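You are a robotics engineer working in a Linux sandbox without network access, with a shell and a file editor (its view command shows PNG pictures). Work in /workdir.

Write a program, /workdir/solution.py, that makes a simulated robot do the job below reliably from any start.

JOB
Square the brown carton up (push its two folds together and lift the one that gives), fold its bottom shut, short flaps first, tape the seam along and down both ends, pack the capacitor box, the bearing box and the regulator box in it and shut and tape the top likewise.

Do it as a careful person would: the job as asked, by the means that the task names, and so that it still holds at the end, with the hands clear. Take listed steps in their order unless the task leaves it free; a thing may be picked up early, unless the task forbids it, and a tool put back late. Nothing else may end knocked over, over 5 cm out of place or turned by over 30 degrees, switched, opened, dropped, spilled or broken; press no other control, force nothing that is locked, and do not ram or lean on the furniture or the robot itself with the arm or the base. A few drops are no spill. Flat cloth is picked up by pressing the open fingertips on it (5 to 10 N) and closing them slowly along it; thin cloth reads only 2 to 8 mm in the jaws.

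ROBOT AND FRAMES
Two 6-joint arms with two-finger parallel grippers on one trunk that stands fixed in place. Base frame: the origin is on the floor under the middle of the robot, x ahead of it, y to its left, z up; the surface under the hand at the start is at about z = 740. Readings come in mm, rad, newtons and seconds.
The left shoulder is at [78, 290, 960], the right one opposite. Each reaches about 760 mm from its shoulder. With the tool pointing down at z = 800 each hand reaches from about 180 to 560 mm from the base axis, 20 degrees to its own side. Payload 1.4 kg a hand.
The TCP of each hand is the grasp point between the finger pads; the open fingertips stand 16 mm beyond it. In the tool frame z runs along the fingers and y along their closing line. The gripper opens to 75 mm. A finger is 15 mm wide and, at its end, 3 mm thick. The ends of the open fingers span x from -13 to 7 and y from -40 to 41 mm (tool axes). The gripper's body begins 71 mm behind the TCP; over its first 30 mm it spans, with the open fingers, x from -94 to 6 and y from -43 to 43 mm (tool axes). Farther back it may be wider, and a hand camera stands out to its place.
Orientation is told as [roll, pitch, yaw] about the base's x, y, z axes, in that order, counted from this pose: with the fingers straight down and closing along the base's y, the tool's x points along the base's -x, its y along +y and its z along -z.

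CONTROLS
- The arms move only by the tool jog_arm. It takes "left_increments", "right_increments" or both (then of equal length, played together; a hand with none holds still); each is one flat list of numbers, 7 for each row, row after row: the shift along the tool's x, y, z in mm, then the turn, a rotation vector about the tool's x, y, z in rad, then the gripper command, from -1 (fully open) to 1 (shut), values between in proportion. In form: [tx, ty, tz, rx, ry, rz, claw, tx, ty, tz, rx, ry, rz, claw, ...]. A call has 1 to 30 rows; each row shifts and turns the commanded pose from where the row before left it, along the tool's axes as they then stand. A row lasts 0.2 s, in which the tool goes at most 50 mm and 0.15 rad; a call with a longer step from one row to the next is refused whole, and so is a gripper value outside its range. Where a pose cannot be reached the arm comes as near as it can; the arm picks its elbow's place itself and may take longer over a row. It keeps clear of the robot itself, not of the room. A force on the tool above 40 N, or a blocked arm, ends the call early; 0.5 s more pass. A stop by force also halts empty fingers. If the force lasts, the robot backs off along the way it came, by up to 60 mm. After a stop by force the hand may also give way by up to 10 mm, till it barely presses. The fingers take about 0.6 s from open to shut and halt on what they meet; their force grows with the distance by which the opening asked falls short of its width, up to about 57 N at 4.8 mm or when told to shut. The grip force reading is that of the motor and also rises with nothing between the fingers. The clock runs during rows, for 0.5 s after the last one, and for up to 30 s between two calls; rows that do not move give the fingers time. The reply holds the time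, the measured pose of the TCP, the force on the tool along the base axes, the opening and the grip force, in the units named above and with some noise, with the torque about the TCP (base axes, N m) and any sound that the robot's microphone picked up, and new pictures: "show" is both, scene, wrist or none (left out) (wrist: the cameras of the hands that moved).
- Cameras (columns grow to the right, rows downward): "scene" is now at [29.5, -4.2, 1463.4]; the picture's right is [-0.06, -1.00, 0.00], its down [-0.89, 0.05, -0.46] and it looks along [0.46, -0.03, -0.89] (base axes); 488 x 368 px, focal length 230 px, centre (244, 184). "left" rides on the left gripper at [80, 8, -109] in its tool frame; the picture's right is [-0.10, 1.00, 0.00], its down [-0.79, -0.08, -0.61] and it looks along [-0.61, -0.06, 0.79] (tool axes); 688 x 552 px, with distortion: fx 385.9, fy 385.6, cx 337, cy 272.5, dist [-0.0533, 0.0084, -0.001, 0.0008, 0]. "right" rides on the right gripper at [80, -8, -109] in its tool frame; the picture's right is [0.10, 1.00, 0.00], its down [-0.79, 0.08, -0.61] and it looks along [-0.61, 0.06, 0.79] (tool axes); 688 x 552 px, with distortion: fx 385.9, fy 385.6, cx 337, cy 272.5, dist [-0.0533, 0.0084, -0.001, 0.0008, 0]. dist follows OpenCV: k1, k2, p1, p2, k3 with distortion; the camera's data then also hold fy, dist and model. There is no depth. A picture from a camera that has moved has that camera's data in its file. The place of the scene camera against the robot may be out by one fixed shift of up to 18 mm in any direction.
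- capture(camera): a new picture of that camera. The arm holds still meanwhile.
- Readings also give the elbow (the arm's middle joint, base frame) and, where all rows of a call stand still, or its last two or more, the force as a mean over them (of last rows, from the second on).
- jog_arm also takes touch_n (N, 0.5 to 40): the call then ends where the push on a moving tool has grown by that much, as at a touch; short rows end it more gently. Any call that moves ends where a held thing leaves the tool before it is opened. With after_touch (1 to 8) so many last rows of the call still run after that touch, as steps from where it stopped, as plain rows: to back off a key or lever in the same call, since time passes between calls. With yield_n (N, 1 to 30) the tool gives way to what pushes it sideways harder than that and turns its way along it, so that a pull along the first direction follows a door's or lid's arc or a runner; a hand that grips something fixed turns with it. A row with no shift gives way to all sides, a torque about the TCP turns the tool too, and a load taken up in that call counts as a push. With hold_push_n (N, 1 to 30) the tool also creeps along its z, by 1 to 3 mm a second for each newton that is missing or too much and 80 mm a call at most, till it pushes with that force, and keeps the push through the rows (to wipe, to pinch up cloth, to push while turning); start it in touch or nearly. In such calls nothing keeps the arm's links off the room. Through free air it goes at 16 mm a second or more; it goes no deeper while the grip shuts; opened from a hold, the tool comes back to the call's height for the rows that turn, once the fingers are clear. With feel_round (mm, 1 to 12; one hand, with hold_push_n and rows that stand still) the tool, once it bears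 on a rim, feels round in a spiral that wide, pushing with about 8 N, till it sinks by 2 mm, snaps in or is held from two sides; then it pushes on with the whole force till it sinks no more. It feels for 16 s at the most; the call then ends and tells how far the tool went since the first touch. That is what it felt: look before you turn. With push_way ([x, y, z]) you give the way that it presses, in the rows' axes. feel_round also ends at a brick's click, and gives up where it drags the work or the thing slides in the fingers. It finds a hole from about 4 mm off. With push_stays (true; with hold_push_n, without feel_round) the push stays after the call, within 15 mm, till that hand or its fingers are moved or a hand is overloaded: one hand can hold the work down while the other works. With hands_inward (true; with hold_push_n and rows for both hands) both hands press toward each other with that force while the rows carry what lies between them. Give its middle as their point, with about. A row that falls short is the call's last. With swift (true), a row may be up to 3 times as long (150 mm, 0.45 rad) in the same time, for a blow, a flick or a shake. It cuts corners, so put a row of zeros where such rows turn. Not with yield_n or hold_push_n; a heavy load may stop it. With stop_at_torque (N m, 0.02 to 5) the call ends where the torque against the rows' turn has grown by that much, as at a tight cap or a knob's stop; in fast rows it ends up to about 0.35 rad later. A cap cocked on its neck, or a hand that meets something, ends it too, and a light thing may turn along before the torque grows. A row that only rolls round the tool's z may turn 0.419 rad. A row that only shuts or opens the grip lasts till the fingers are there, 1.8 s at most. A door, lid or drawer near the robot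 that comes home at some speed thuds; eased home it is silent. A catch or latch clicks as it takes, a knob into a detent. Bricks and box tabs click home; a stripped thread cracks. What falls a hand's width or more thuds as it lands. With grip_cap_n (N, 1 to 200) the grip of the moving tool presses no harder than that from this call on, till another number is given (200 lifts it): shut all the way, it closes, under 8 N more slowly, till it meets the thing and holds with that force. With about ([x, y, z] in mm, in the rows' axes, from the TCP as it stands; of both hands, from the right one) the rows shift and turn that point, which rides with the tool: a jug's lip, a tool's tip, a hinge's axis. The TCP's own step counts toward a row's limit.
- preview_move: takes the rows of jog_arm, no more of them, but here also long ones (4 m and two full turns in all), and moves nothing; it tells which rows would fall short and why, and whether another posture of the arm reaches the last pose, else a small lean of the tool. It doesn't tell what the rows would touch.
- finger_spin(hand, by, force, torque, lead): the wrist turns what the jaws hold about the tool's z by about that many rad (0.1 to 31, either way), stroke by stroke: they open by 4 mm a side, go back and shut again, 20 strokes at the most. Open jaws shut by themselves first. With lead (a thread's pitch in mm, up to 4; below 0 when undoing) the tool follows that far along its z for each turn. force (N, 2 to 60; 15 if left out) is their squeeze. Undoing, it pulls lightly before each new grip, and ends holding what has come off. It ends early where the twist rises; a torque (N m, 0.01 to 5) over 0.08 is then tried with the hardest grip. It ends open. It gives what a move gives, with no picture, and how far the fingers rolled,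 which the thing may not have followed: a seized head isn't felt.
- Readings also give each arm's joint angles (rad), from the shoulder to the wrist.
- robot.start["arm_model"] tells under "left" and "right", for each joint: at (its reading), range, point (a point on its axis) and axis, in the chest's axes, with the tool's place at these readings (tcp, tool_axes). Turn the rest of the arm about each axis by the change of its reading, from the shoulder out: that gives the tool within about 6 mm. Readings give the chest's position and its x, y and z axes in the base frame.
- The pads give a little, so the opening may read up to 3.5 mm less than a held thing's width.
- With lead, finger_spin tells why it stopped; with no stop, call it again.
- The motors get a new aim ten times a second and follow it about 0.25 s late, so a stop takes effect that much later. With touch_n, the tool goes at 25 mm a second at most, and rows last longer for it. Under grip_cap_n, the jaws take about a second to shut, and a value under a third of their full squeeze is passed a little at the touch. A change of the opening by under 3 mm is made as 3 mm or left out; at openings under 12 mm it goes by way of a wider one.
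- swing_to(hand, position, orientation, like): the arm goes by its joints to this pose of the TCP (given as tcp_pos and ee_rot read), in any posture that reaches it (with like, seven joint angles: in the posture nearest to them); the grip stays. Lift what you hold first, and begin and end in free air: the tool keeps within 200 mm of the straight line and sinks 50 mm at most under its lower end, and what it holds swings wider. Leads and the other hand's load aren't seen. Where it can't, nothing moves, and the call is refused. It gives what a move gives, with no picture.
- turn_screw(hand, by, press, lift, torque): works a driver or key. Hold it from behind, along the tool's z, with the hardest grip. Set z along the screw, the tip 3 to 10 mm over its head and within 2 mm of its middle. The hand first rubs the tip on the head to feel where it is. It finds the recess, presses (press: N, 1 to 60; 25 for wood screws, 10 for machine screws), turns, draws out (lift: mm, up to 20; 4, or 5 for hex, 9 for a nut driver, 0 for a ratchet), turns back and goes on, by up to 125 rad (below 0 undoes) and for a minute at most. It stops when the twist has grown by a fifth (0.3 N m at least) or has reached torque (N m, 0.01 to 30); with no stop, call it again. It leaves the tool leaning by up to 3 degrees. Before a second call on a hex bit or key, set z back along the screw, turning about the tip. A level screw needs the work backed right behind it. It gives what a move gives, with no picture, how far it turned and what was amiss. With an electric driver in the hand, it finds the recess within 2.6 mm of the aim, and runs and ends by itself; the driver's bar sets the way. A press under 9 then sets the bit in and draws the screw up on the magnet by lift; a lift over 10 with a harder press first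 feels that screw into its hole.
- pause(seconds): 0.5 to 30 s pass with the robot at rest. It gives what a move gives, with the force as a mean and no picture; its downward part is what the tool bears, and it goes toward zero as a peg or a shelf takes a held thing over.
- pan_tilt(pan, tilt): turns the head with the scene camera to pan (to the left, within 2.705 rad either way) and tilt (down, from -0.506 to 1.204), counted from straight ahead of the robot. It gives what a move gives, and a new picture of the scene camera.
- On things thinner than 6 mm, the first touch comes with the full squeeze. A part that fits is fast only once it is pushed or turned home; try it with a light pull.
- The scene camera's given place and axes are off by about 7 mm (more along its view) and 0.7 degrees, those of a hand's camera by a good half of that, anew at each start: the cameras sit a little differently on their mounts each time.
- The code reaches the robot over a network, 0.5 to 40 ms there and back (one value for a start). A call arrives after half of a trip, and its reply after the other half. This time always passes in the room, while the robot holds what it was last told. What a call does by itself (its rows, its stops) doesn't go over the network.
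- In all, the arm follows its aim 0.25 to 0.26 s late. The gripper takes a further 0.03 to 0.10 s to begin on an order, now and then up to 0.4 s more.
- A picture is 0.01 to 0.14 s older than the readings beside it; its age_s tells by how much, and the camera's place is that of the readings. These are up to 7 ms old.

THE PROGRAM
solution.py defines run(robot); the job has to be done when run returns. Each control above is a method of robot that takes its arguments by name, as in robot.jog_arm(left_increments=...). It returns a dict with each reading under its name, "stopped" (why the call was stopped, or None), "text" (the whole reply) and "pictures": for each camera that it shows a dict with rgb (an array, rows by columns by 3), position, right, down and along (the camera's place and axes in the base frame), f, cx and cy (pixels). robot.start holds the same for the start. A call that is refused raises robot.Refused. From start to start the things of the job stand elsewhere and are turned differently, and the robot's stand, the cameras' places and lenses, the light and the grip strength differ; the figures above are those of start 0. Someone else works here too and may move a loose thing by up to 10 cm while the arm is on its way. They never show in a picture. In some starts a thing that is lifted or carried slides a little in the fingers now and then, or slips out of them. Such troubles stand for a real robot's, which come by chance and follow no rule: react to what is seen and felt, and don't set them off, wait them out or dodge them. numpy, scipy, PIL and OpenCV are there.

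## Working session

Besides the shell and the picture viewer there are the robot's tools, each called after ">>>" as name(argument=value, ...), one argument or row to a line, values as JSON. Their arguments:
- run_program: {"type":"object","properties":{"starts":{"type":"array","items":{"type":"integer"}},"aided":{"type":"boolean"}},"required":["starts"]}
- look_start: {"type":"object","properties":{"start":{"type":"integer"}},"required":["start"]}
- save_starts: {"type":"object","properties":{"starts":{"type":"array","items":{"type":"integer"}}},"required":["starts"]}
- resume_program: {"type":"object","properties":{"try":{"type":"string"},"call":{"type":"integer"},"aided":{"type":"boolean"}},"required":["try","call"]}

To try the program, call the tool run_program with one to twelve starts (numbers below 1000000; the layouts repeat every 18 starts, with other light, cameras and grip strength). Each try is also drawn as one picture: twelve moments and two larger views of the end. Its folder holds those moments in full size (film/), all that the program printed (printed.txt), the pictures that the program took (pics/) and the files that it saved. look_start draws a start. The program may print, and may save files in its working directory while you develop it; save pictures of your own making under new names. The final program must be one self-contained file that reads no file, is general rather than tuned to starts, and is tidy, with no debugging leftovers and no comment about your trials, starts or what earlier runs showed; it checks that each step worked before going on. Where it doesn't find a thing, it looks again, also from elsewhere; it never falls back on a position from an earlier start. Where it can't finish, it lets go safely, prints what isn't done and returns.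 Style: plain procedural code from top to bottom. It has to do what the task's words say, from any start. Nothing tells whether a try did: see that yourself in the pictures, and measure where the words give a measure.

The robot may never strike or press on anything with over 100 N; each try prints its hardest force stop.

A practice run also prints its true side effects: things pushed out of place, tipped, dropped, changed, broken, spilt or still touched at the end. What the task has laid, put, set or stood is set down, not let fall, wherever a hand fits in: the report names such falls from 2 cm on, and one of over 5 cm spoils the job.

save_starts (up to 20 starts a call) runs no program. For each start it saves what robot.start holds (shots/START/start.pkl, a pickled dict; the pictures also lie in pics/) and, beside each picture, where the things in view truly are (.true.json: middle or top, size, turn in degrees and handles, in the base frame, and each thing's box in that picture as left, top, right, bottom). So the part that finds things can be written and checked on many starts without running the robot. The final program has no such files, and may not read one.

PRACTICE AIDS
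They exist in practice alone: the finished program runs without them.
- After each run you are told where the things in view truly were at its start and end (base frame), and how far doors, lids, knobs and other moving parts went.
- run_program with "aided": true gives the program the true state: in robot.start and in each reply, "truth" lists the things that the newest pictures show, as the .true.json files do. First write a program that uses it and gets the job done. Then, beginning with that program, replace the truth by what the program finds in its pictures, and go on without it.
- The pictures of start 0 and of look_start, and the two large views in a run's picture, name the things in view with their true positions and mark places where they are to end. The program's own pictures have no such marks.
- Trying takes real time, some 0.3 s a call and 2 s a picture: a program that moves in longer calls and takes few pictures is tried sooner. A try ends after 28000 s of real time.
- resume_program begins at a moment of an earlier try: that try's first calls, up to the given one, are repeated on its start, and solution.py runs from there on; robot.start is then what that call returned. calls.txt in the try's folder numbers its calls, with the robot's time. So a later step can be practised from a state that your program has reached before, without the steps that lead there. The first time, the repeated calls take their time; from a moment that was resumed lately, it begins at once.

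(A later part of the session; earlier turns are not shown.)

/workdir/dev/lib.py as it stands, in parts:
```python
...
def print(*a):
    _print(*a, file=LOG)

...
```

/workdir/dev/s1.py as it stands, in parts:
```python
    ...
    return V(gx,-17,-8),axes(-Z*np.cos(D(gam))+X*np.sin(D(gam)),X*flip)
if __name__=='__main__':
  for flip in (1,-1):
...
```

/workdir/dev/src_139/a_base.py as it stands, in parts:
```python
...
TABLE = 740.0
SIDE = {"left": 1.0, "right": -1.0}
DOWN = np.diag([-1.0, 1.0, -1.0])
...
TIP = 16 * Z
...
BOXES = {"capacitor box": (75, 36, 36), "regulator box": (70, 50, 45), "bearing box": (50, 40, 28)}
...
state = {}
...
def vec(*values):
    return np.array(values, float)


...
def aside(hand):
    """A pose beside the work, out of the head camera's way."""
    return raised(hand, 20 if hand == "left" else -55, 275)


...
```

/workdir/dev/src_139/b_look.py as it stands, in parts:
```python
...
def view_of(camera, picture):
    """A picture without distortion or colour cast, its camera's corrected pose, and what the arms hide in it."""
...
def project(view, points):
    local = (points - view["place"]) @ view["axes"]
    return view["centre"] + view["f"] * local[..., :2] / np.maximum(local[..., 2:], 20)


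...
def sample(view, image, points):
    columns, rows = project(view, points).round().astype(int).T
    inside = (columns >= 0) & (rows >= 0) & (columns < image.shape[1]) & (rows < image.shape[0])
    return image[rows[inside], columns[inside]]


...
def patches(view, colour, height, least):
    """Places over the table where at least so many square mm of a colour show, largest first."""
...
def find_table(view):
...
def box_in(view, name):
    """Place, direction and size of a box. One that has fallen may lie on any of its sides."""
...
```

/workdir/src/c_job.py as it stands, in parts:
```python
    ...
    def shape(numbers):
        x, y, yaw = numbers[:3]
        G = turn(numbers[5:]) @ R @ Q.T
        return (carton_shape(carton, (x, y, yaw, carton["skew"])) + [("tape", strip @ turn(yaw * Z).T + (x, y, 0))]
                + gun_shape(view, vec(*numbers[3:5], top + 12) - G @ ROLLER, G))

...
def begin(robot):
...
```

```bash
cd /workdir; cat src/b_look.py
```

```text
# ---------------------------------------------------------------- pictures

def table_colour(view, rgb):
    """The common colour nearest to grey among the places where the bare table should show."""
    seen = 1 + sample(view, rgb, state["bare table"])[sample(view, view["hidden"], state["bare table"]) == 0]
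    require(len(seen) > 8, "a camera does not see the table")
    colour = np.ones(3)
    for _ in range(4):
        colour = np.median(seen[np.argsort(np.ptp(np.log(seen / colour), axis=1))[:len(seen) * 4 // 9]], axis=0)
    return colour


def view_of(camera, picture):
    """A picture without distortion or colour cast, its camera's corrected pose, and what the arms hide in it."""
    zoom = 2 if camera == "scene" else 1
    K = vec((picture["f"], 0, picture["cx"]), (0, picture.get("fy", picture["f"]), picture["cy"]), Z)
    rgb = cv2.undistort(picture["rgb"], K, vec(*picture.get("dist", [0] * 5)))
    rgb = cv2.GaussianBlur(cv2.resize(rgb.astype(np.float32), None, fx=zoom, fy=zoom), (0, 0), 0.8)
    shift, twist = state["mounts"].get(camera, np.zeros((2, 3)))
    R = np.column_stack([picture["right"], picture["down"], picture["along"]])
    view = {"place": picture["position"] + R @ shift, "axes": R @ turn(twist), "f": zoom * K[0, 0],
            "centre": zoom * (K[:2, 2] + 0.5) - 0.5, "hidden": np.zeros(rgb.shape[:2], np.uint8),
            "glare": rgb.max(2) > 240, "clutter": False, "evidence": {}}
    for hand in SIDE:
        spheres = arm_spheres(hand, solve_arm(hand, pose_of(hand))[0], gap_of(hand))
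        depths = (spheres[:, :3] - view["place"]) @ view["axes"][:, 2]
        for spot, radius, depth in zip(project(view, spheres[:, :3]), spheres[:, 3] + 4 * zoom, depths):
            if depth > radius + 45:
                cv2.circle(view["hidden"], spot.astype(int), int(view["f"] * radius / depth), 1, -1)
    cv2.fillConvexPoly(view["hidden"], project(view, SHOULDER_PLATE).astype(np.int32), int(camera == "scene"))
    if camera not in state["white"]:
        state["white"][camera] = table_colour(view, rgb)
    view["rgb"] = rgb / state["white"][camera]
    view["hsv"] = cv2.cvtColor(view["rgb"], cv2.COLOR_RGB2HSV)
    return view


def look(camera, swing=0.0):
    if camera == "scene" and swing != state["head"]:
        ask("pan_tilt", pan=swing - 0.15, tilt=1.0)
        state["head"] = swing
    view = view_of(camera, ask("capture", camera=camera)["pictures"][camera])
    return dict(view, clutter=state["clutter"]) if camera == "scene" and not swing else view


def project(view, points):
    local = (points - view["place"]) @ view["axes"]
    return view["centre"] + view["f"] * local[..., :2] / np.maximum(local[..., 2:], 20)


def point_at(view, pixel, height):
    ray = view["axes"] @ (*(pixel - view["centre"]) / view["f"], 1)
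    return view["place"] + ray * (height - view["place"][2]) / min(ray[2], -0.01)


def sample(view, image, points):
    columns, rows = project(view, points).round().astype(int).T
    inside = (columns >= 0) & (rows >= 0) & (columns < image.shape[1]) & (rows < image.shape[0])
    return image[rows[inside], columns[inside]]


def likeness(view, colour):
    """How well each pixel matches a colour, from 0 to 1."""
    hue, saturation, value = cv2.split(view["hsv"])
    if colour == "shade":
        return np.clip(3 - 10 * value, 0, 1) * (1 - view["hidden"])
    middle, spread, least = COLOURS[colour]
    if colour in GLOSSY:
        saturation = saturation * np.maximum(value, 1) ** 2
    return (np.clip((spread - abs(wrapped(hue - middle, 360))) / 6 + 0.5, 0, 1)
            * np.clip((saturation - least) / 0.14 + 0.5, 0, 1) * (value > 0.12))


def evidence(view, colour):
    """For each pixel: 1 for the colour, -1 for background, and near 0 for what may be in front of it."""
    if colour not in view["evidence"]:
        match = likeness(view, colour)
        _, saturation, value = cv2.split(view["hsv"])
        unclear = view["hidden"] | (value < 0.2) | (view["glare"] & (value > 1.15) & (colour in BOXES))
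        against = np.where(unclear, 0.05, np.where(saturation > 0.33, 0.5, 1))

        # What is seen nearly level may stand beyond the table, and counts less.
        rays = (np.dstack(np.indices(match.shape)[::-1]) - view["centre"]) / view["f"]
        trust = np.where(rays @ view["axes"][2, :2] + view["axes"][2, 2] > -0.35, 0.3, 1)
        trust = np.where(view["clutter"] & (colour == "card"), 0, trust)
        view["evidence"][colour] = (match * trust - (1 - match) * against).astype(np.float32)
    return view["evidence"][colour]


def agreement(view, shape):
    """Draws a shape, a list of convex parts as (colour, corners) from back to front: evidence for it, and its area."""
    outlines = [project(view, corners) for _, corners in shape]
    spots, size = np.vstack(outlines), view["hidden"].shape[::-1]
    low, high = (np.clip(limit, 0, size).astype(int) for limit in (spots.min(0), spots.max(0) + 2))
    if (high <= low).any():
        return 0.0, 1
    canvas = np.zeros((high - low)[::-1], np.uint8)
    colours = [None] + list({colour for colour, _ in shape if colour})
    for (colour, _), outline in zip(shape, outlines):
        hull = cv2.convexHull((16 * (outline - low)).astype(np.int32))
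        cv2.fillConvexPoly(canvas, hull, colours.index(colour), shift=4)
    window = np.s_[low[1]:high[1], low[0]:high[0]]
    total = sum(float(np.sum(evidence(view, colour)[window], where=canvas == i))
                for i, colour in enumerate(colours) if colour)
    return total, 1 + cv2.countNonZero(canvas)


def fit(view, shape_of, guess, steps, stiffness=0.0):
    """Adjusts the numbers of a shape until it covers its colours: numbers, evidence, and evidence per pixel."""
    area = agreement(view, shape_of(vec(*guess)))[1]

    def cost(change):
        return np.sum(stiffness * change ** 2) - agreement(view, shape_of(guess + change * steps))[0] / area

    change = np.zeros(len(steps))
    for size in (1, -0.5, 0.25):
        simplex = change + size * np.eye(len(steps) + 1, len(steps), -1)
        change = minimize(cost, change, method="Nelder-Mead",
                          options={"initial_simplex": simplex, "xatol": 0.04, "fatol": 1, "maxfev": 60 * len(steps)}).x
    numbers = guess + change * steps
    total, area = agreement(view, shape_of(numbers))
    return numbers, total, total / area


def best_fit(view, kinds, steps, stiffness=0.0):
    """Fits each (label, shape function, guesses): the winner's label, numbers and evidence per pixel."""
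    fits = [(label, *fit(view, shape_of, guess, steps, stiffness)) for label, shape_of, guesses in kinds
            for guess in sorted(guesses, key=lambda guess: -agreement(view, shape_of(vec(*guess)))[0])[:2]]
    label, numbers, _, share = max(fits, key=lambda result: result[2], default=(None, None, 0, 0))
    return label, numbers, share


def displacement(view, shape, pivot):
    """The small shift and turn about a pivot that bring a shape onto its picture, and the evidence per pixel."""
    def moved(numbers):
        return [(colour, pivot + numbers[:3] + (corners - pivot) @ turn(numbers[3:]).T) for colour, corners in shape]

    numbers, _, share = fit(view, moved, np.zeros(6), (7, 7, 7, 0.1, 0.1, 0.1), 0.006)
    return numbers[:3], turn(numbers[3:]), share


def inside_table(place):
    """How far a place is from the table's edge; below 0 it is off the table."""
    return cv2.pointPolygonTest(state["table"], (float(place[0]), float(place[1])), True)


def patches(view, colour, height, least):
    """Places over the table where at least so many square mm of a colour show, largest first."""
    mask = cv2.morphologyEx((likeness(view, colour) > 0.5).astype(np.uint8), cv2.MORPH_CLOSE, np.ones((5, 5)))
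    _, _, stats, middles = cv2.connectedComponentsWithStats(mask)
    places = []
    for i in 1 + np.argsort(-stats[1:, cv2.CC_STAT_AREA]):
        place = point_at(view, middles[i], height)
        area = stats[i, cv2.CC_STAT_AREA] * ((place - view["place"]) @ view["axes"][:, 2] / view["f"]) ** 2
        if area > least and inside_table(place) > (-120 if colour == "red" else 0):
            places.append(place)
    return places[:3]


# ---------------------------------------------------------------- shapes of the things

def prism(outline, low, high):
    return vec(*[(x, y, z) for x, y in outline for z in (low, high)])


def disc(x, y, radius):
    return [(x + radius * np.cos(angle), y + radius * np.sin(angle)) for angle in np.arange(20) * np.pi / 10]


def box_shape(name, size, numbers):
    x, y, yaw, floor = numbers
    corners = prism(itertools.product((-size[0] / 2, size[0] / 2), (-size[1] / 2, size[1] / 2)), 0, size[2])
    return [(name, corners @ turn(yaw * Z).T + (x, y, floor))]


def fingertip_shape(pose, numbers):
    outlines = {"unchanged": ((-16, 6), (16, 6), (18, -42), (-52, -42)),
                "changed": ((-9, -4), (6, -4), (8, -42), (-39, -42))}
    return [(colour, pose[0] + (outline + numbers) @ pose[1][:, ::2].T) for colour, outline in outlines.items()]


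def carton_shape(carton, numbers):
    x, y, yaw, skew = numbers
    along, across, _ = turn(yaw * Z).T
    lying = carton["stance"] == "lying"
    up, side = (-across, Z) if lying else (Z, across)
    slant, normal = np.cos(skew) * along + np.sin(skew) * side, np.sin(skew) * along - np.cos(skew) * side
    length, width = (LENGTH / 2 + BOARD * np.sin(skew)) * along, (WIDTH / 2 + BOARD * np.sin(skew)) * slant
    depth = (HEIGHT + (BOARD / 2 if carton["floor"] else FLAP)) * up
    rim = vec(x, y, TABLE) + (width + HEIGHT / 2 * up + 2 * BOARD * np.cos(skew) ** 2 * Z if lying else depth)
    floor = rim - depth + vec(length + width, length - width, width - length, -length - width)
    shape = [("card", floor)] if carton["floor"] else []
    for name, hinge, half, inward in (("near", rim - width, length, side), ("far", rim + width, length, -side),
                                      ("left", rim - length, width, normal), ("right", rim + length, width, -normal)):
        for reach in (-depth, FLAP * blend(up, inward, carton["flaps"][name])):
            shape.append(("card", hinge + vec(half, -half, reach + half, reach - half)))
    return shape


def known_carton(**changes):
    carton = dict(state["carton"], **changes)
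    return carton_shape(carton, (*carton["at"][:2], carton["yaw"], carton["skew"]))


# Colour, corners, and a point that ranks the part from back to front.
GUN_PARTS = (("red", prism(itertools.product((-154, -29), (-28, -6)), -10, 20), (-93, -17, 0)),
             ("tape", prism(disc(33, 7.5, 55), -20, 26), (33, 7.5, 0)),
             ("tape", prism(disc(141.5, -50.5, 12) + [(45, -47)], -22, 24), (110, -50, 0)),
             ("red", prism(disc(33, 7.5, 37), 26, 29), (0, 0, 2000)),
             ("red", prism(disc(33, 7.5, 37), -21, -20), (0, 0, -2000)),
             (None, prism([(-45, 20), (-45, -30), (140, -62), (152, -48), (132, -24), (45, 20)], -29, -27),
              (0, 0, -3000)))


def gun_shape(view, place, G):
    sight = G.T @ (place - view["place"])
    parts = sorted(GUN_PARTS, key=lambda part: -sight @ part[2])
    return [(colour, place + corners @ G.T) for colour, corners, _ in parts]


def resting_gun(lie, numbers):
    """Place and axes of the gun when it touches the table."""
    x, y, yaw = numbers
    return vec(x, y, TABLE - min((corners @ lie[2]).min() for _, corners, _ in GUN_PARTS)), turn(yaw * Z) @ lie


def resting_gun_shape(view, lie, numbers):
    return gun_shape(view, *resting_gun(lie, numbers))


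# ---------------------------------------------------------------- finding the things

def find_table(view):
    grid = vec(*itertools.product(range(170, 720, 10), range(-900, 600, 10), [TABLE]))
    columns, rows = project(view, grid).astype(np.float32).T.reshape(2, 55, -1)
    _, saturation, value = cv2.split(view["hsv"])
    grey = (saturation < 0.13) & (abs(value - 0.95) < 0.3) & (view["hidden"] == 0)
    from_above = cv2.remap(grey.astype(np.uint8), columns, rows, cv2.INTER_NEAREST)
    bare = cv2.morphologyEx(from_above, cv2.MORPH_OPEN, np.ones((3, 3)))
    _, labels, stats, _ = cv2.connectedComponentsWithStats(bare)
    state["bare table"] = grid[((stats[labels, cv2.CC_STAT_AREA] > 400) & (labels > 0)).ravel()]
    require(len(state["bare table"]), "the table is not to be seen")
    state["table"] = cv2.convexHull(state["bare table"][:, :2].astype(np.float32))


def find_clutter(view):
    """Marks what is brown but is neither carton nor tape, such as the pictures on the leaflet."""
    brown = (likeness(view, "card") > 0.4).astype(np.uint8)
    for _, corners in known_carton() + gun_shape(view, *state["gun"]):
        cv2.fillConvexPoly(brown, cv2.convexHull(project(view, corners).astype(np.int32)), 0)
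    state["clutter"] = cv2.dilate(cv2.erode(brown, np.ones((5, 5))), np.ones((7, 7))) > 0


def calibrate_head_camera(before):
    """Shows the shut fingers to the head camera and corrects its pose till it sees them where they are read."""
    tips, pixels, doubts = [], [], []
    for stations in (((470, 190, -50), (470, -400, 30)), ((400, 20, -75), (400, -110, 70))):
        paths = {}
        for hand, (x, y, azimuth) in zip(SIDE, stations):
            tip, pointing = vec(x, y, TABLE + 130), blend(blend(X, Y, azimuth), -Z, 10)
            paths[hand] = route(hand, (tip, axes(pointing, SIDE[hand] * np.cross(tip - before["place"], pointing))))
        move(paths, opening=0)
        view = look("scene")
        change = np.clip(10 * abs(np.log((view["rgb"] + 0.05) / (before["rgb"] + 0.05))).max(2) - 3, -1, 1)
        view["evidence"].update(changed=change, unchanged=-change)
        for pose, doubt in zip(map(pose_of, SIDE), (2.2, 4.0)):
            guesses = itertools.product(range(-32, 33, 8), repeat=2)
            _, shift, share = best_fit(view, [(None, partial(fingertip_shape, pose), guesses)], (4, 4))
            if share > 0.6:
                doubts.append([doubt])
                tips.append(pose[0])
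                pixels.append(project(view, pose[0] + pose[1][:, ::2] @ shift))
    require(len(tips) > 1, "the head camera does not see the fingers")
    spread = vec([9], [0.008])

    def misfit(numbers):
        shift, twist = spread * numbers.reshape(2, 3)
        view = dict(before, place=before["place"] + before["axes"] @ shift, axes=before["axes"] @ turn(twist))
        return np.r_[((project(view, vec(*tips)) - pixels) / doubts).ravel(), numbers]

    state["mounts"]["scene"] = spread * least_squares(misfit, np.zeros(6), loss="soft_l1").x.reshape(2, 3)


def more_and_more_views(hand):
    """From the head, then with the free hands aside and the head turned, then from a hand held over the table."""
    yield look("scene")
    step_aside(*set(SIDE) - state["holding"])
    for swing in (0, 0.4, -0.4):
        yield look("scene", swing)
    for azimuth in (0, -30, -55, 40):
        move({hand: route(hand, raised(hand, SIDE[hand] * azimuth, 420))}, opening=75)
        yield look(hand)
    step_aside(hand)


def search(thing, find, hand="left"):
    for view in more_and_more_views(hand):
        found = find(view)
        if found:
            return found
    raise RuntimeError(f"the {thing} is not to be seen")


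def box_in(view, name):
    """Place, direction and size of a box. One that has fallen may lie on any of its sides."""
    a, b, c = BOXES[name]
    sizes = [(a, b, c)] + [(a, c, b), (b, c, a)] * (name in state["maybe fallen"])
    guesses = [(*place[:2], yaw, TABLE) for place in patches(view, name, TABLE + c / 2, 500)
               for yaw in rad(np.arange(0, 180, 20))]
    size, numbers, share = best_fit(view, [(size, partial(box_shape, name, size), guesses) for size in sizes],
                                    (6, 6, 0.2, 4), (0, 0, 0, 0.004))
    note("share", name, share) if share < 0.5 else None
    return (vec(*numbers[:2], TABLE), numbers[2], size) if share > 0.25 else None


def carton_in(view, **changes):
    """The carton's place, direction and skew."""
    carton, kinds = dict(state["carton"], **changes), []
    for skew in {carton["skew"], max(carton["skew"], rad(70))}:
        middle = np.vstack([corners for _, corners in carton_shape(carton, (0, 0, 0, skew))]).mean(0)
        guesses = [(*(place - turn(yaw * Z) @ middle)[:2], yaw, skew)
                   for place in patches(view, "card", middle[2], 12000)
                   for yaw in carton["yaw"] + rad(np.arange(-45, 46, 15))]
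        if "at" in carton:
            guesses.append((*carton["at"][:2], carton["yaw"], skew))
        kinds.append((None, partial(carton_shape, carton), guesses))
    _, numbers, share = best_fit(view, kinds, (12, 12, 0.08, 0.1), (0, 0, 0, 0.001))
    return dict(at=vec(*numbers[:2], TABLE), yaw=numbers[2], skew=numbers[3]) if share > 0.3 else None


def gun_in(view):
    """Place and axes of the gun, on whichever side it rests. The tape on the carton does not count."""
    for _, corners in known_carton():
        cv2.fillConvexPoly(evidence(view, "tape"), cv2.convexHull(project(view, corners).astype(np.int32)), -0.1)
    kinds = []
    for lie in GUN_LIES:
        handle = resting_gun(lie, (0, 0, 0))[0] + lie @ GUN_HANDLE
        guesses = [(*(place - turn(yaw * Z) @ handle)[:2], yaw) for place in patches(view, "red", handle[2], 900)
                   for yaw in rad(np.arange(-180, 180, 10))]
        kinds.append((lie, partial(resting_gun_shape, view, lie), guesses))
    lie, numbers, share = best_fit(view, kinds, (8, 8, 0.1))
    if share < 0.14:
        return None
    place, G = resting_gun(lie, numbers)
    in_picture = len(sample(view, view["hidden"], place + vec(GUN_HANDLE, GUN_HUB, ROLLER) @ G.T)) == 3
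    return (place, G) if in_picture else None


def look_at_carton():
    state["carton"].update(search("carton", carton_in))


def confirm_carton():
    """With the hands close by, makes sure that the carton is still where it was seen."""
    view = look("scene")
    seen = carton_in(view)
    require(seen, "the carton was moved")
    (here, area), (there, _) = agreement(view, known_carton()), agreement(view, known_carton(**seen))
    shift = np.linalg.norm(seen["at"] - state["carton"]["at"])
    require(shift < 16 or there - here < 0.05 * area, "the carton was moved")


def offset_in(view, hand, thing, shape, limit, pivot=0 * Z):
    """The shift at the fingertips and the turn by which the camera of a hand sees a thing off its expected place.

    What the picture leaves open is put down to a turn about the pivot, which is counted from the fingertips.
    """
    shift, twist, share = displacement(view, shape, pose_of(hand)[0] + pivot)
    shift = shift + pivot - twist @ pivot
    note("offset", thing, hand, shift.round(), np.degrees(turn_between(np.eye(3), twist)).round(), share)
    least = 0.2 if hand in state["holding"] else 0.4
    require(share > least and np.linalg.norm(shift) < limit, f"the {thing} was moved")
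    return shift, twist


def carton_offset(hand, pivot=0 * Z):
    """The carton's offset as a hand sees it. A box in the fingers speaks neither for nor against card behind it."""
    view = look(hand)
    if "box in hand" in state:
        (name, size, grasp, Q), (tip, R) = state["box in hand"], pose_of("left")
        (_, corners), = box_shape(name, np.add(size, 5), (0, 0, 0, -2))
        outline = project(view, tip + (corners - grasp) @ Q @ R.T)
        cv2.fillConvexPoly(evidence(view, "card"), cv2.convexHull(outline.astype(np.int32)), 0.05)
    return offset_in(view, hand, "carton", known_carton(), 35, pivot)


def edge_offset(view, edge, way):
    """The shift along a way from the expected edge of the card to where it ends; none against a brown background."""
    line = edge + np.arange(-35, 45)[:, None] * way
    beyond = np.argmax(np.r_[0, np.cumsum(sample(view, likeness(view, "card"), line) - 0.75)]) - 35
    note("edge", beyond)
    return beyond * way * (-25 < beyond < 38)


def locate_boxes():
    view = look("scene")
    state["boxes"] = {name: box_in(view, name) or search(name, partial(box_in, name=name))
                      for name in BOXES if name not in state["packed"]}


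def sight_packed(names):
    """The corners of boxes, along and across the carton, as the left hand sees them from inside it."""
    view, outlines = look("left"), {}
    view["hsv"] = cv2.cvtColor(view["rgb"] / LIGHT_IN_CARTON, cv2.COLOR_RGB2HSV)
    for name in names:
        seen = box_in(view, name)
        require(seen and np.linalg.norm(seen[0] - state["carton"]["at"]) < 100, f"the {name} is not in the carton")
        (_, corners), = box_shape(name, seen[2], (*seen[0][:2], seen[1], TABLE))
        outlines[name] = (corners - state["carton"]["at"]) @ turn(state["carton"]["yaw"] * Z)
    return outlines


def locate_gun():
    state["gun"] = search("tape gun", gun_in, "right")


def gun_offset():
    view = look("right")
    return offset_in(view, "right", "tape gun", gun_shape(view, *state["gun"]), 28)[0]


def survey():
    step_aside("left", "right")
    calibrate_head_camera(look("scene"))
    step_aside("left", "right")
    find_table(look("scene"))

    # A camera's first picture sets its white, so it has to show the bare table.
    for hand in SIDE:
        look(hand)
    look_at_carton()
    locate_gun()
    find_clutter(look("scene"))
    state["gun home"] = state["gun"][0], heading(state["gun"][1])
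```

```bash
cd /workdir; cat src/a_base.py; cat dev/sh2.py; cat /tmp/p.py; tail -30 runs/139_start204/calls.txt | cut -c1-200
```

```text
"""Squares up a flat carton, shuts and tapes its bottom, packs three boxes and shuts and tapes its top.

Lengths are in mm, forces in N, moments in N m. A hand's pose is (fingertip position, tool axes).
"""
import itertools
import re
from functools import partial

import cv2
import numpy as np
from scipy.optimize import least_squares, minimize
from scipy.spatial.transform import Rotation

X, Y, Z = np.eye(3)
rad = np.radians
TABLE = 740.0

SIDE = {"left": 1.0, "right": -1.0}
DOWN = np.diag([-1.0, 1.0, -1.0])
AHEAD = np.array([[0.0, 0, 1], [0, 1, 0], [-1, 0, 0]])
TIP = 16 * Z
JOINT_LOW = np.array([-2.583, -1.535, 0.035, -1.535, 0.035, -2.059])
JOINT_HIGH = np.array([3.019, 2.059, 3.054, 1.535, 3.106, 2.059])
JOINT_STIFFNESS = np.array([80.0, 80, 80, 10, 10, 10])
TRUNK, AROUND_TRUNK = (870 * Z, 0, (316, 820, 23)), (800 * Z, 0, (366, 870, 100))
SHOULDER_PLATE = np.array([(165, 415, 882), (165, -415, 882), (-100, -415, 882), (-100, 415, 882)])

LENGTH, WIDTH, HEIGHT, FLAP, BOARD = 220.0, 150.0, 100.6, 76.8, 3.5
SHUT = dict.fromkeys(("near", "far", "left", "right"), 90.0)
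KEPT_FOLD, LOCKING_FOLD, CREASED = 0.52, 65.0, 43.0
BOXES = {"capacitor box": (75, 36, 36), "regulator box": (70, 50, 45), "bearing box": (50, 40, 28)}
PACKING_SIDE = {"capacitor box": 1, "bearing box": -1, "regulator box": 0}
BOX_GRIP = 10
STOCK_EDGE = 262.0
HOLD_BACK, PUSH_RADIUS, PINCH_DEPTH = 45.0, 62.0, 19.0
WORK_PLACE = np.array([365, -20, TABLE])
PACKING_SITE = {"at": WORK_PLACE, "yaw": rad(-86)}
TURNING_SITE = {"at": np.array([435, -70, TABLE]), "yaw": rad(-90)}
FAR_CREASE_SITE = {"at": np.array([420, -190, TABLE]), "yaw": rad(-83)}
TAPE_SITE = {"at": np.array([404, -260, TABLE]), "yaw": rad(-55)}
PACK_YAW = rad(-72)

GUN_HALF, GUN_WEIGHT = 29.0, 5.5
GUN_REST = np.array([385, -540, TABLE + GUN_HALF]), rad(30)
GUN_ROLLING_SITE = np.array([405, -538, TABLE + GUN_HALF]), rad(-44)
ROLLER, GUN_BALANCE = np.array([141.5, -50.5, 0]), np.array([10.0, -10, -3])
GUN_HANDLE, GUN_HUB = np.array([-88.0, -17, 0]), np.array([33, 7.5, 0])
GUN_LIES = Rotation.from_euler("zx", ((0, 0), (6.4, 90), (0, 180), (-21, -90), (5, -90), (28, -90), (49, -90)),
                               degrees=True).as_matrix()
GUN_GRASP = np.array([-42.0, -17, -20]), Rotation.from_euler("xy", (180, -20), degrees=True).as_matrix()

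# Hue, its spread and the least saturation, with the table taken as white.
COLOURS = {"card": (31, 11, 0.22), "tape": (29, 10, 0.54), "red": (2, 14, 0.42), "capacitor box": (50, 11, 0.36),
           "bearing box": (218, 25, 0.28), "regulator box": (137, 35, 0.2)}
GLOSSY = "bearing box", "regulator box"
LIGHT_IN_CARTON = np.float32((1.09, 1, 0.84))

state = {}


# ---------------------------------------------------------------- geometry

def vec(*values):
    return np.array(values, float)


def unit(v):
    return v / np.linalg.norm(v)


def turn(rotation_vector):
    return cv2.Rodrigues(np.asarray(rotation_vector, float))[0]


def turn_between(a, b):
    return Rotation.from_matrix(a.T @ b).as_rotvec()


def blend(a, b, degrees):
    """Direction a, turned toward the direction b that is square to it."""
    return a * np.cos(rad(degrees)) + b * np.sin(rad(degrees))


def axes(z, x):
    z = unit(z)
    x = unit(x - z * (z @ x))
    return np.column_stack([x, np.cross(z, x), z])


def shifted(pose, shift):
    return pose[0] + shift, pose[1]


def heading(R):
    return np.arctan2(R[1, 0], R[0, 0])


def wrapped(angle, period=2 * np.pi):
    return (angle + period / 2) % period - period / 2


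# ---------------------------------------------------------------- the arms

def arm_chain(hand, q):
    """Place and axes of each link from the shoulder out, and last those of the fingertip."""
    side = SIDE[hand]
    turns = (-side * q[0] * Z, q[1] * Y, (q[2] - np.pi / 2) * Y, q[3] * Y,
             side * (q[4] - np.pi / 2) * Z, -side * q[5] * X)
    links = ((20, 0, 0), (0, 0, 264), (245, 0, 60), (74, 0, 0), (0, 0, 0), (182.3, 0, -44))
    p, R, chain = vec(60, 300 * side, 960), np.eye(3), []
    for joint, link in zip(turns, links):
        R = R @ turn(joint)
        chain.append((p, R))
        p = p + R @ link
    return chain + [(p, R @ AHEAD)]


def solve_arm(hand, pose):
    """Joint angles for a pose, and how far they are inside their ranges (below 0: out of reach)."""
    side = SIDE[hand]
    wrist = pose[0] - pose[1] @ (44, 0, 182.3) - (60, 300 * side, 960)
    azimuth = np.arctan2(wrist[1], wrist[0])
    M = turn(-azimuth * Z) @ pose[1] @ AHEAD.T
    yaw = np.arcsin(np.clip(M[1, 0], -1, 1))
    pitch = np.arctan2(-M[2, 0], M[0, 0])
    roll = np.arctan2(-M[1, 2], M[1, 1])
    out = np.hypot(wrist[0], wrist[1]) - 20 - 74 * np.cos(pitch)
    up = wrist[2] + 74 * np.sin(pitch)
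    upper, fore, span = 264.0, np.hypot(245, 60), np.hypot(out, up)
    bend = np.arccos(np.clip((span ** 2 - upper ** 2 - fore ** 2) / (2 * upper * fore), -1, 1))
    shoulder = np.arctan2(out, up) - np.arctan2(fore * np.sin(bend), upper + fore * np.cos(bend))
    elbow = bend + np.arctan2(60, 245)
    q = vec(-side * azimuth, shoulder, elbow, pitch - shoulder - elbow + np.pi / 2,
            np.pi / 2 + side * yaw, -side * roll)
    return q, min((q - JOINT_LOW).min(), (JOINT_HIGH - q).min(), (upper + fore - span) / 100)


def outward(hand, place):
    """The level way from a shoulder to a place."""
    return (place - (60, 300 * SIDE[hand], 0)) * (1, 1, 0)


def reachable(hand, pose, margin=0.08):
    return solve_arm(hand, pose)[1] > margin and clearance(hand_spheres(hand, pose, 75), *TRUNK) > 150 * margin


def leaned_into_reach(hand, pose, force=0 * Z):
    """The pose with the tool leaned outward, or inward, as little as lets the hand exert the force there."""
    across = unit(np.cross(outward(hand, pose[0]), Z))
    for margin, degrees in itertools.product((0.12, 0.02, -0.1), sorted(range(-60, 61, 2), key=abs)):
        leaned = pose[0], turn(rad(degrees) * across) @ pose[1]
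        if reachable(hand, leaned, margin) and solve_arm(hand, loaded(hand, leaned, force))[1] > margin - 0.08:
            return leaned
    raise RuntimeError(f"the {hand} hand cannot reach {pose[0].round()}")


def within_ranges(hand, pose):
    """The pose, or the nearest one to it where a joint would just pass its end."""
    q, margin = solve_arm(hand, pose)
    require(margin > -0.2, f"the {hand} hand cannot reach {pose[0].round()}")
    return pose if margin > 0.01 else arm_chain(hand, np.clip(q, JOINT_LOW + 0.01, JOINT_HIGH - 0.01))[-1]


def loaded(hand, pose, force, at=None, moment=(0, 0, 0)):
    """The aim at which the soft joints hold the pose while exerting a force and a moment."""
    q = solve_arm(hand, pose)[0]
    at = pose[0] if at is None else at
    side = SIDE[hand]
    torques = [(R @ axis) @ (np.cross(at - p, force) / 1000 + moment)
               for (p, R), axis in zip(arm_chain(hand, q), (-side * Z, Y, Y, Y, side * Z, -side * X))]
    return arm_chain(hand, q + torques / JOINT_STIFFNESS)[-1]


def hand_spheres(hand, pose, opening):
    """Rows of x, y, z and radius that fill the fingers, the gripper's body and its camera."""
    y = 8 * SIDE[hand]
    parts = [np.linspace((-44, 0, -182, 31), (-44, 0, -121, 31), 3),
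             np.linspace((0, y, -131, 7), (75, y, -131, 7), 7), [(86, y, -133, 17)]]
    parts += [np.linspace((-79, row, -102, 16), (-9, row, -102, 16), 4) for row in (-28, 0, 28)]
    for finger, t in itertools.product((-1, 1), np.linspace(0, 1, 9)):
        r = 2 + 11 * t
        rest = finger * (opening / 2 + r), -2 - 75 * t, r
        parts.append(np.linspace((7 - r - 15 * t, *rest), (r - 13 - 65 * t, *rest), 4))
    spheres = np.vstack(parts)
    return np.c_[pose[0] + spheres[:, :3] @ pose[1].T, spheres[:, 3]]


def arm_spheres(hand, q, opening):
    _, (shoulder, _), (elbow, fore), (pitch, link), (wrist, _), _, pose = arm_chain(hand, q)
    knee = elbow + fore @ (50, 0, 58)
    links = ((shoulder, elbow, 42, 7), (elbow, knee, 50, 3), (knee, pitch, 38, 7),
             (pitch, wrist, 33, 3), (wrist, wrist + 60 * link[:, 2], 33, 3))
    return np.vstack([np.linspace((*a, r), (*b, r), n) for a, b, r, n in links]
                     + [hand_spheres(hand, pose, opening)])


def clearance(spheres, place, yaw, size):
    """The least distance of the spheres from a block that stands at a place."""
    local = (spheres[:, :3] - place - size[2] / 2 * Z) @ turn(yaw * Z)
    return (np.linalg.norm(np.maximum(np.abs(local) - np.divide(size, 2), 0), axis=1) - spheres[:, 3]).min()


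# ---------------------------------------------------------------- moving

def ask(control, **arguments):
    try:
        reply = getattr(state["robot"], control)(**arguments)
    except state["robot"].Refused as refusal:
        raise RuntimeError(f"a call was refused ({refusal})") from refusal
    state["reading"].update({name: value for name, value in reply.items() if name != "pictures"})
    return reply


def pose_of(hand):
    reading = state["reading"]
    R = Rotation.from_euler("xyz", reading[hand + "_ee_rot"]).as_matrix() @ DOWN
    return reading[hand + "_tcp_pos"] + R @ TIP, R


def gap_of(hand):
    return state["reading"][hand + "_finger_gap"]


def cut_into_rows(paths, step, spin):
    """For each hand the pose at the end of each row; the hands pass their n-th poses together."""
    rows = {hand: [state["aim"][hand]] for hand in paths}
    for i in range(max(map(len, paths.values()))):
        legs = {}
        for hand, path in paths.items():
            (p, R), goal = rows[hand][-1], within_ranges(hand, path[min(i, len(path) - 1)])
            legs[hand] = p, R, goal[0] - p, turn_between(R, goal[1])
        count = 1 + int(max(max(np.linalg.norm(way) / step, np.linalg.norm(twist) / spin)
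                            for _, _, way, twist in legs.values()))
        for hand, (p, R, way, twist) in legs.items():
            rows[hand] += [(p + way * t, R @ turn(twist * t)) for t in np.arange(1, count + 1) / count]
    return {hand: [within_ranges(hand, pose) for pose in poses[1:]] for hand, poses in rows.items()}


def increments(hand, poses):
    numbers = []
    for (p, R), (to, Q) in zip([state["aim"][hand]] + poses, poses):
        numbers += [*R.T @ (to - Q @ TIP - p + R @ TIP), *turn_between(R, Q), 1 - state["opening"][hand] / 37.5]
    return [float(number) for number in numbers]


def move(paths, step=45.0, spin=0.145, opening=None, **options):
    """Takes each named hand through its list of poses. Returns what was heard on the way."""
    if opening is not None:
        state["opening"].update(dict.fromkeys(paths, opening))
        state["holding"] -= set(paths)
    rows = cut_into_rows(paths, step, spin)
    heard = ""
    while any(rows.values()):
        reply = ask("jog_arm", **{hand + "_increments": increments(hand, rows[hand][:30]) for hand in rows}, **options)
        heard += " ".join(line for line in reply["text"].split("\n") if "heard" in line)
        stopped, short = reply["stopped"], "out of reach" in reply["text"]
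        done = int(re.search(r"row (\d+)", stopped or reply["text"])[1]) if stopped or short else 30
        for hand in rows:
            state["aim"][hand] = pose_of(hand) if stopped else rows[hand][:done][-1]
        state["astray"].update(SIDE if stopped or short else ())
        require(not short or "short by 0.0 mm" in reply["text"], "a move fell short")
        require(not stopped or "left the tool" in stopped, f"a move was stopped ({stopped})")
        lost = {hand for hand in state["holding"] if gap_of(hand) < 1}
        state["holding"] -= lost
        require(lost.isdisjoint(rows), "what was held slipped out of the fingers")
        rows = cut_into_rows({hand: poses[done - bool(stopped):] for hand, poses in rows.items()}, step, spin)
    return heard


def restore_aim(hand):
    """A move that falls short leaves the robot's commanded pose off the program's aim; this sets it there again."""
    if hand in state["astray"]:
        tip, R = state["aim"][hand]
        ask("swing_to", hand=hand, position=(tip - R @ TIP).tolist(),
            orientation=Rotation.from_matrix(R @ DOWN).as_euler("xyz").tolist())
        state["astray"].remove(hand)


def route(hand, *goals):
    """Poses through free air from the present aim by way of the goals, with all joints turning evenly."""
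    path, q = [], solve_arm(hand, state["aim"][hand])[0]
    for goal in goals:
        end = solve_arm(hand, within_ranges(hand, goal))[0]
        probe = [arm_chain(hand, angles)[-1] for angles in np.linspace(q, end, 9)]
        count = 1 + int(8 * max(max(np.linalg.norm(b[0] - a[0]) / 43, np.linalg.norm(turn_between(a[1], b[1])) / 0.139)
                                for a, b in zip(probe, probe[1:])))
        path += [arm_chain(hand, angles)[-1] for angles in np.linspace(q, end, count + 1)[1:]]
        q = end
    return path


def settle(hand, pose, tolerance=2.5):
    """Makes up for the joints' friction until the hand reads the pose, or something is in its way."""
    limit = 20
    while tolerance < np.linalg.norm(pose[0] - pose_of(hand)[0]) < limit:
        error = pose[0] - pose_of(hand)[0]
        move({hand: [shifted(state["aim"][hand], error)]})
        limit = 0.8 * np.linalg.norm(error)


def grip(hand, opening, **options):
    move({hand: [state["aim"][hand]]}, opening=opening, **options)
    return gap_of(hand)


def take_hold(hand, thing, width, force=200, leeway=8):
    require(abs(grip(hand, 0, grip_cap_n=force) - width) < min(0.75 * width, leeway), f"the {thing} was missed")
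    state["holding"].add(hand)


def raised(hand, azimuth, reach):
    swing = turn(rad(azimuth) * Z)
    return leaned_into_reach(hand, (vec(60, 300 * SIDE[hand], 1000) + reach * swing @ X, swing @ turn(-0.3 * Y) @ DOWN))


def aside(hand):
    """A pose beside the work, out of the head camera's way."""
    return raised(hand, 20 if hand == "left" else -55, 275)


def step_aside(*hands):
    move({hand: route(hand, aside(hand)) for hand in hands})
    for hand in hands:
        restore_aim(hand)


def require(condition, failure):
    if not condition:
        raise RuntimeError(failure)
import sys,glob,os,cv2,numpy as np
# usage: sh2.py RUN.start a-b[,c] cols width [camera]  (the run's own pics/ folder)
a=sys.argv[1].split("."); run=f"/workdir/runs/{int(a[0]):03d}_start{a[1]}"
fs=[]
cam=sys.argv[5] if len(sys.argv)>5 else '*'
for p in sys.argv[2].split(','):
    lo,hi=(list(map(int,p.split('-')))*2)[:2] if '-' not in p else map(int,p.split('-'))
    fs+=[f for f in sorted(glob.glob(f'{run}/pics/*_{cam}.png')) if lo<=int(os.path.basename(f).split('_')[0])<=hi]
cols=int(sys.argv[3]); w=int(sys.argv[4]); h=w*4//5
W=np.zeros((-(-len(fs)//cols)*h,cols*w,3),np.uint8)
crop=[int(v) for v in os.environ.get('CROP','40,280,120,420').split(',')]
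for i,f in enumerate(fs):
    im=cv2.imread(f)
    im=im[crop[0]:crop[1],crop[2]:crop[3]] if im.shape[1]==488 else im[::-1,::-1]
    im=cv2.resize(im,(w,h),interpolation=cv2.INTER_CUBIC if im.shape[1]<w else cv2.INTER_AREA)
    cv2.putText(im,os.path.basename(f)[:-4],(4,14),0,.5,(0,255,255),1)
    W[i//cols*h:i//cols*h+h,i%cols*w:i%cols*w+w]=im
cv2.imwrite('/workdir/pics/s.png',W); print(len(fs))
import pickle,numpy as np,glob,re,json,os,cv2
exec(open('/workdir/src/a_base.py').read()+open('/workdir/src/b_look.py').read()+open('/workdir/src/c_job.py').read())
def note(*a): pass
class R0: start=pickle.load(open('/workdir/shots/17/start.pkl','rb'))
out=[]
for f in sorted(glob.glob('runs/09[2-9]*/log.txt')+glob.glob('runs/1[0-3]*/log.txt')):
    d=os.path.dirname(f); want={}
    for l in open(f):
        m=re.match(r'\s*(\d+) pressed (\[.*?\])(.*)',l)
        if m:
            fl=dict(re.findall(r'\b([bt][bf])=(-?\d+)',m[3])); want[int(m[1])+2]=(m[2],fl)
    if not want: continue
    with open(d+'/states.pkl','rb') as g:
        while True:
            try: n,kind,s,D,extra=pickle.load(g)
            except EOFError: break
            if n in want and kind=='capture' and 'left' in extra:
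                begin(R0); state.update(s)
                p=dict(extra['left'],rgb=cv2.imread(f'{d}/c{n:04d}_left.png')[:,:,::-1].copy())
                v=view_of('left',p)
                out.append(1); r=[bool(flap_stands(v,k)) for k in (-1,1)]; any(r) and print(d,n,r)
175 155.1 s jog_arm
176 156.4 s pan_tilt
177 156.4 s capture
178 156.6 s capture
179 157.5 s jog_arm
180 157.5 s capture
181 158.9 s pan_tilt
182 158.9 s capture
183 160.6 s pan_tilt
184 160.6 s capture
185 162.3 s jog_arm
186 162.3 s capture
187 164.1 s jog_arm
188 164.1 s capture
189 165.7 s jog_arm
190 165.7 s capture
191 169.7 s jog_arm
192 169.7 s capture
193 171.3 s jog_arm
194 172.1 s jog_arm
195 172.8 s jog_arm
196 173.7 s jog_arm
197 174.4 s jog_arm
198 175.3 s jog_arm
199 176.1 s jog_arm
200 177.0 s jog_arm
201 177.7 s jog_arm
202 178.7 s jog_arm
203 179.9 s pan_tilt
204 180.0 s capture
```

View /workdir/runs/139_start204/film.png

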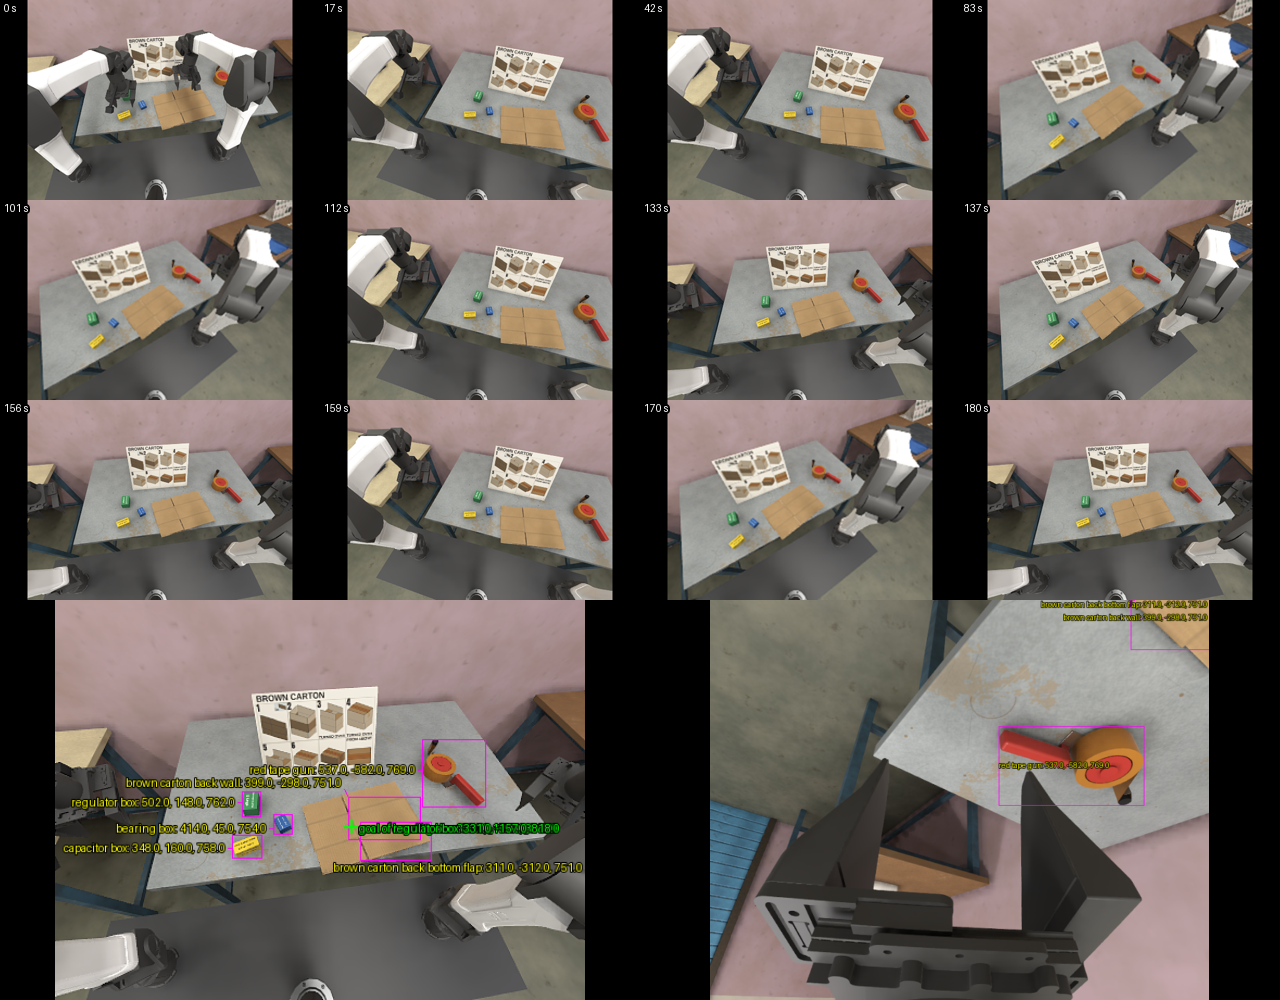

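```bash
cd /workdir; cat src/d_run.py; grep -n "^def " src/c_job.py; sed -n '/^def begin/,/^def /p' src/c_job.py; cat runs/139_start204/pics/009_scene.json; head -16 runs/139_start204/calls.txt
```

```text
def give_up():
    """Leaves the hands empty and clear, and the tape gun where it was found."""
    try:
        attempt(let_go)
        if "right" in state["holding"]:
            attempt(rest_gun)
        if "gun home" in state:
            attempt(return_gun)
    except RuntimeError as trouble:
        print(f"Not everything could be put away: {trouble}.")


def run(robot):
    begin(robot)
    for done, (_, step, *arguments) in enumerate(STEPS):
        try:
            attempt(step, *arguments)
        except RuntimeError as trouble:
            print(f"Stopped because {trouble}. Not done: {'; '.join(name for name, *_ in STEPS[done:])}.")
            give_up()
            return
    print("The carton is packed, shut and taped.")
5:def carton_walls():
14:def on_end(size):
18:def box_grasp(name, like=None):
37:def above(hand, pose, height):
41:def at_carton(place, distance):
45:def clear_above(hand, pose, height):
50:def draw_nearer(hand, top, way, force):
60:def take_box(name):
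98:def release_box(spare):
105:def stock_place():
114:def stock_box():
133:def boxes_in_the_way(leeway):
139:def clear_work_place(leeway=0):
150:def carton_axes():
156:def poker(hand, point, along, lean, force=0 * Z):
162:def at_folds(middle, along, spare, height, force=0.0, press=0.0):
168:def together(*stations):
172:def slide_flat():
187:def square_up():
228:def tip_carton(stance, goal, yaw):
258:def stand_up(stance, goal, yaw):
271:def lead_carton(path, step, twist=0.0):
290:def slide_carton(site):
299:def carton_near(site, limit):
306:def rim_height():
311:def long_hinge(side):
318:def hold_near_flap(holder):
337:def fold_short_flap(holder, pusher, tilt):
394:def fold_short_flaps():
407:def flap_pinch(side, depth, radius, angle):
415:def roll_long_flap(side, depth, radius):
435:def crease_long_flap(name):
465:def gun_grasp(place, yaw):
469:def gun_near(place, yaw):
473:def handle_of(G):
478:def lead_gun(path):
493:def clear_of_roll(pose):
500:def shift_gun(goal, goal_yaw):
521:def roll_gun_over():
533:def bring_gun(site):
548:def carrying_gun(pose, force=0 * Z):
556:def gun_aim(roller, along, lean, force=0 * Z):
564:def gun_waiting(height=45):
568:def gun_spheres(pose):
574:def gun_rising(pose):
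591:def take_gun():
606:def rest_gun():
619:def return_gun():
625:def seam_top():
629:def roller_at():
635:def roll(*stations):
655:def long_flap_shape(side, angle):
661:def seam_offset():
672:def flap_stands(view, side):
680:def press_flaps():
708:def sight_gun():
721:def gun_has_slid():
725:def sight_roller():
744:def feel_far_wall():
751:def start_tape():
782:def hold_down(place, offset):
793:def finish_tape():
817:def cut_tape():
825:def tape_shown():
835:def withdraw_gun():
844:def tape_seam():
871:def lay_on_side():
884:def in_carton(aside, height, lengthwise=4):
891:def enter_carton(level):
900:def leave_carton():
905:def lower_hand(aside, level, lengthwise):
915:def push_to_wall(side, beside, lengthwise):
925:def make_room(width):
943:def pack_box(name):
967:def shutting(side):
989:def let_go():
1012:def attempt(step, *arguments):
1025:def begin(robot):
def begin(robot):
    state.clear()
    state.update(robot=robot, reading={name: value for name, value in robot.start.items() if name != "pictures"})
    state.update(aim={hand: pose_of(hand) for hand in SIDE}, opening=dict.fromkeys(SIDE, 75.0))
    state.update(holding=set(), astray=set(), head=None, mounts={}, white={}, clutter=False)
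    state.update({"packed": [], "maybe fallen": set(), "seam correction": 0, "push correction": 0, "faulty runs": 0})
    state["bare table"] = vec(*itertools.product(range(280, 570, 10), range(-620, 330, 10), [TABLE]))
    state["carton"] = dict(stance="lying", yaw=-np.pi / 2, skew=rad(2), floor=False, flaps=dict.fromkeys(SHUT, 0.0))
{"position": [36.8, -12.6, 1470.6], "right": [-0.15, -0.9887, 0.0], "down": [-0.8325, 0.1263, -0.5395], "along": [0.5334, -0.0809, -0.842], "f": 218.5, "cx": 244.0, "cy": 184.0, "age_s": 0.099}1 2.6 s jog_arm
2 3.6 s pan_tilt
3 3.6 s capture
4 7.0 s jog_arm
5 7.0 s capture
6 9.3 s jog_arm
7 9.3 s capture
8 13.4 s jog_arm
9 13.4 s capture
10 13.5 s capture
11 13.5 s capture
12 13.6 s capture
13 13.9 s capture
14 14.7 s capture
15 14.8 s capture
16 14.9 s capture
```

```bash
cd /workdir; cat > /tmp/q.py <<'E'
import pickle,numpy as np,glob,re,json,os,cv2,sys
exec(open('/workdir/src/a_base.py').read()+open('/workdir/src/b_look.py').read()+open('/workdir/src/c_job.py').read())
def note(*a): print(a)
class R0: start=pickle.load(open('/workdir/shots/17/start.pkl','rb'))
def load(f):
    p=json.load(open(f+'.json')); p={k:np.array(v) if isinstance(v,list) else v for k,v in p.items()}
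    p['rgb']=cv2.imread(f+'.png')[:,:,::-1].copy(); return p
def hands_aside():
    for hand in SIDE:
        tip,R=aside(hand)
        state['reading'][hand+'_tcp_pos']=tip-R@TIP
        state['reading'][hand+'_ee_rot']=Rotation.from_matrix(R@DOWN).as_euler('xyz')
if __name__=='__main__':
    d='runs/139_start204/pics/'
    begin(R0); hands_aside()
    v=view_of('scene',load(d+'003_scene')); print(state['white'])
    v=view_of('scene',load(d+'009_scene')); find_table(v); print(state['table'].reshape(-1,2))
    for n in BOXES: print(n,box_in(v,n), patches(v,n,TABLE+18,100))
    im=np.clip(v['rgb']*180,0,255).astype(np.uint8)[:,:,::-1].copy()
    for p in project(v,state['bare table']).astype(int): im[min(p[1],im.shape[0]-1),min(p[0],im.shape[1]-1)]=(0,0,255)
    cv2.polylines(im,[project(v,np.c_[state['table'].reshape(-1,2),np.full(len(state['table']),TABLE)]).astype(np.int32)],True,(0,255,0))
    cv2.imwrite('pics/s.png',im)
    print(sample(v,v['hsv'],vec((348,160,776),(348,140,776),(358,170,776))))
E
python3 /tmp/q.py
```

```text
{'scene': array([223.3786 , 176.23727, 150.67299], dtype=float32)}
[[ 710.  460.]
 [ 360.  470.]
 [ 270.  470.]
 [ 240. -700.]
 [ 240. -770.]
 [ 250. -790.]
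 [ 270. -800.]
 [ 340. -830.]
 [ 710. -830.]]
('share', 'capacitor box', 0.10486277064631705)
capacitor box None [array([337.57052844, 167.07495937, 758.        ])]
regulator box (array([509.8816238 , 160.70303674, 740.        ]), np.float64(3.1271074244963497), (70, 50, 45)) [array([512.44974063, 162.28741035, 758.        ])]
bearing box (array([419.3068203 ,  57.48461745, 740.        ]), np.float64(0.3732212630958976), (50, 40, 28)) [array([416.72454135,  56.86584413, 758.        ])]
[[69.49922     0.69490415  1.1661917 ]
 [73.11754     0.61111486  1.3070039 ]
 [69.36353     0.67826325  1.1832166 ]]
```

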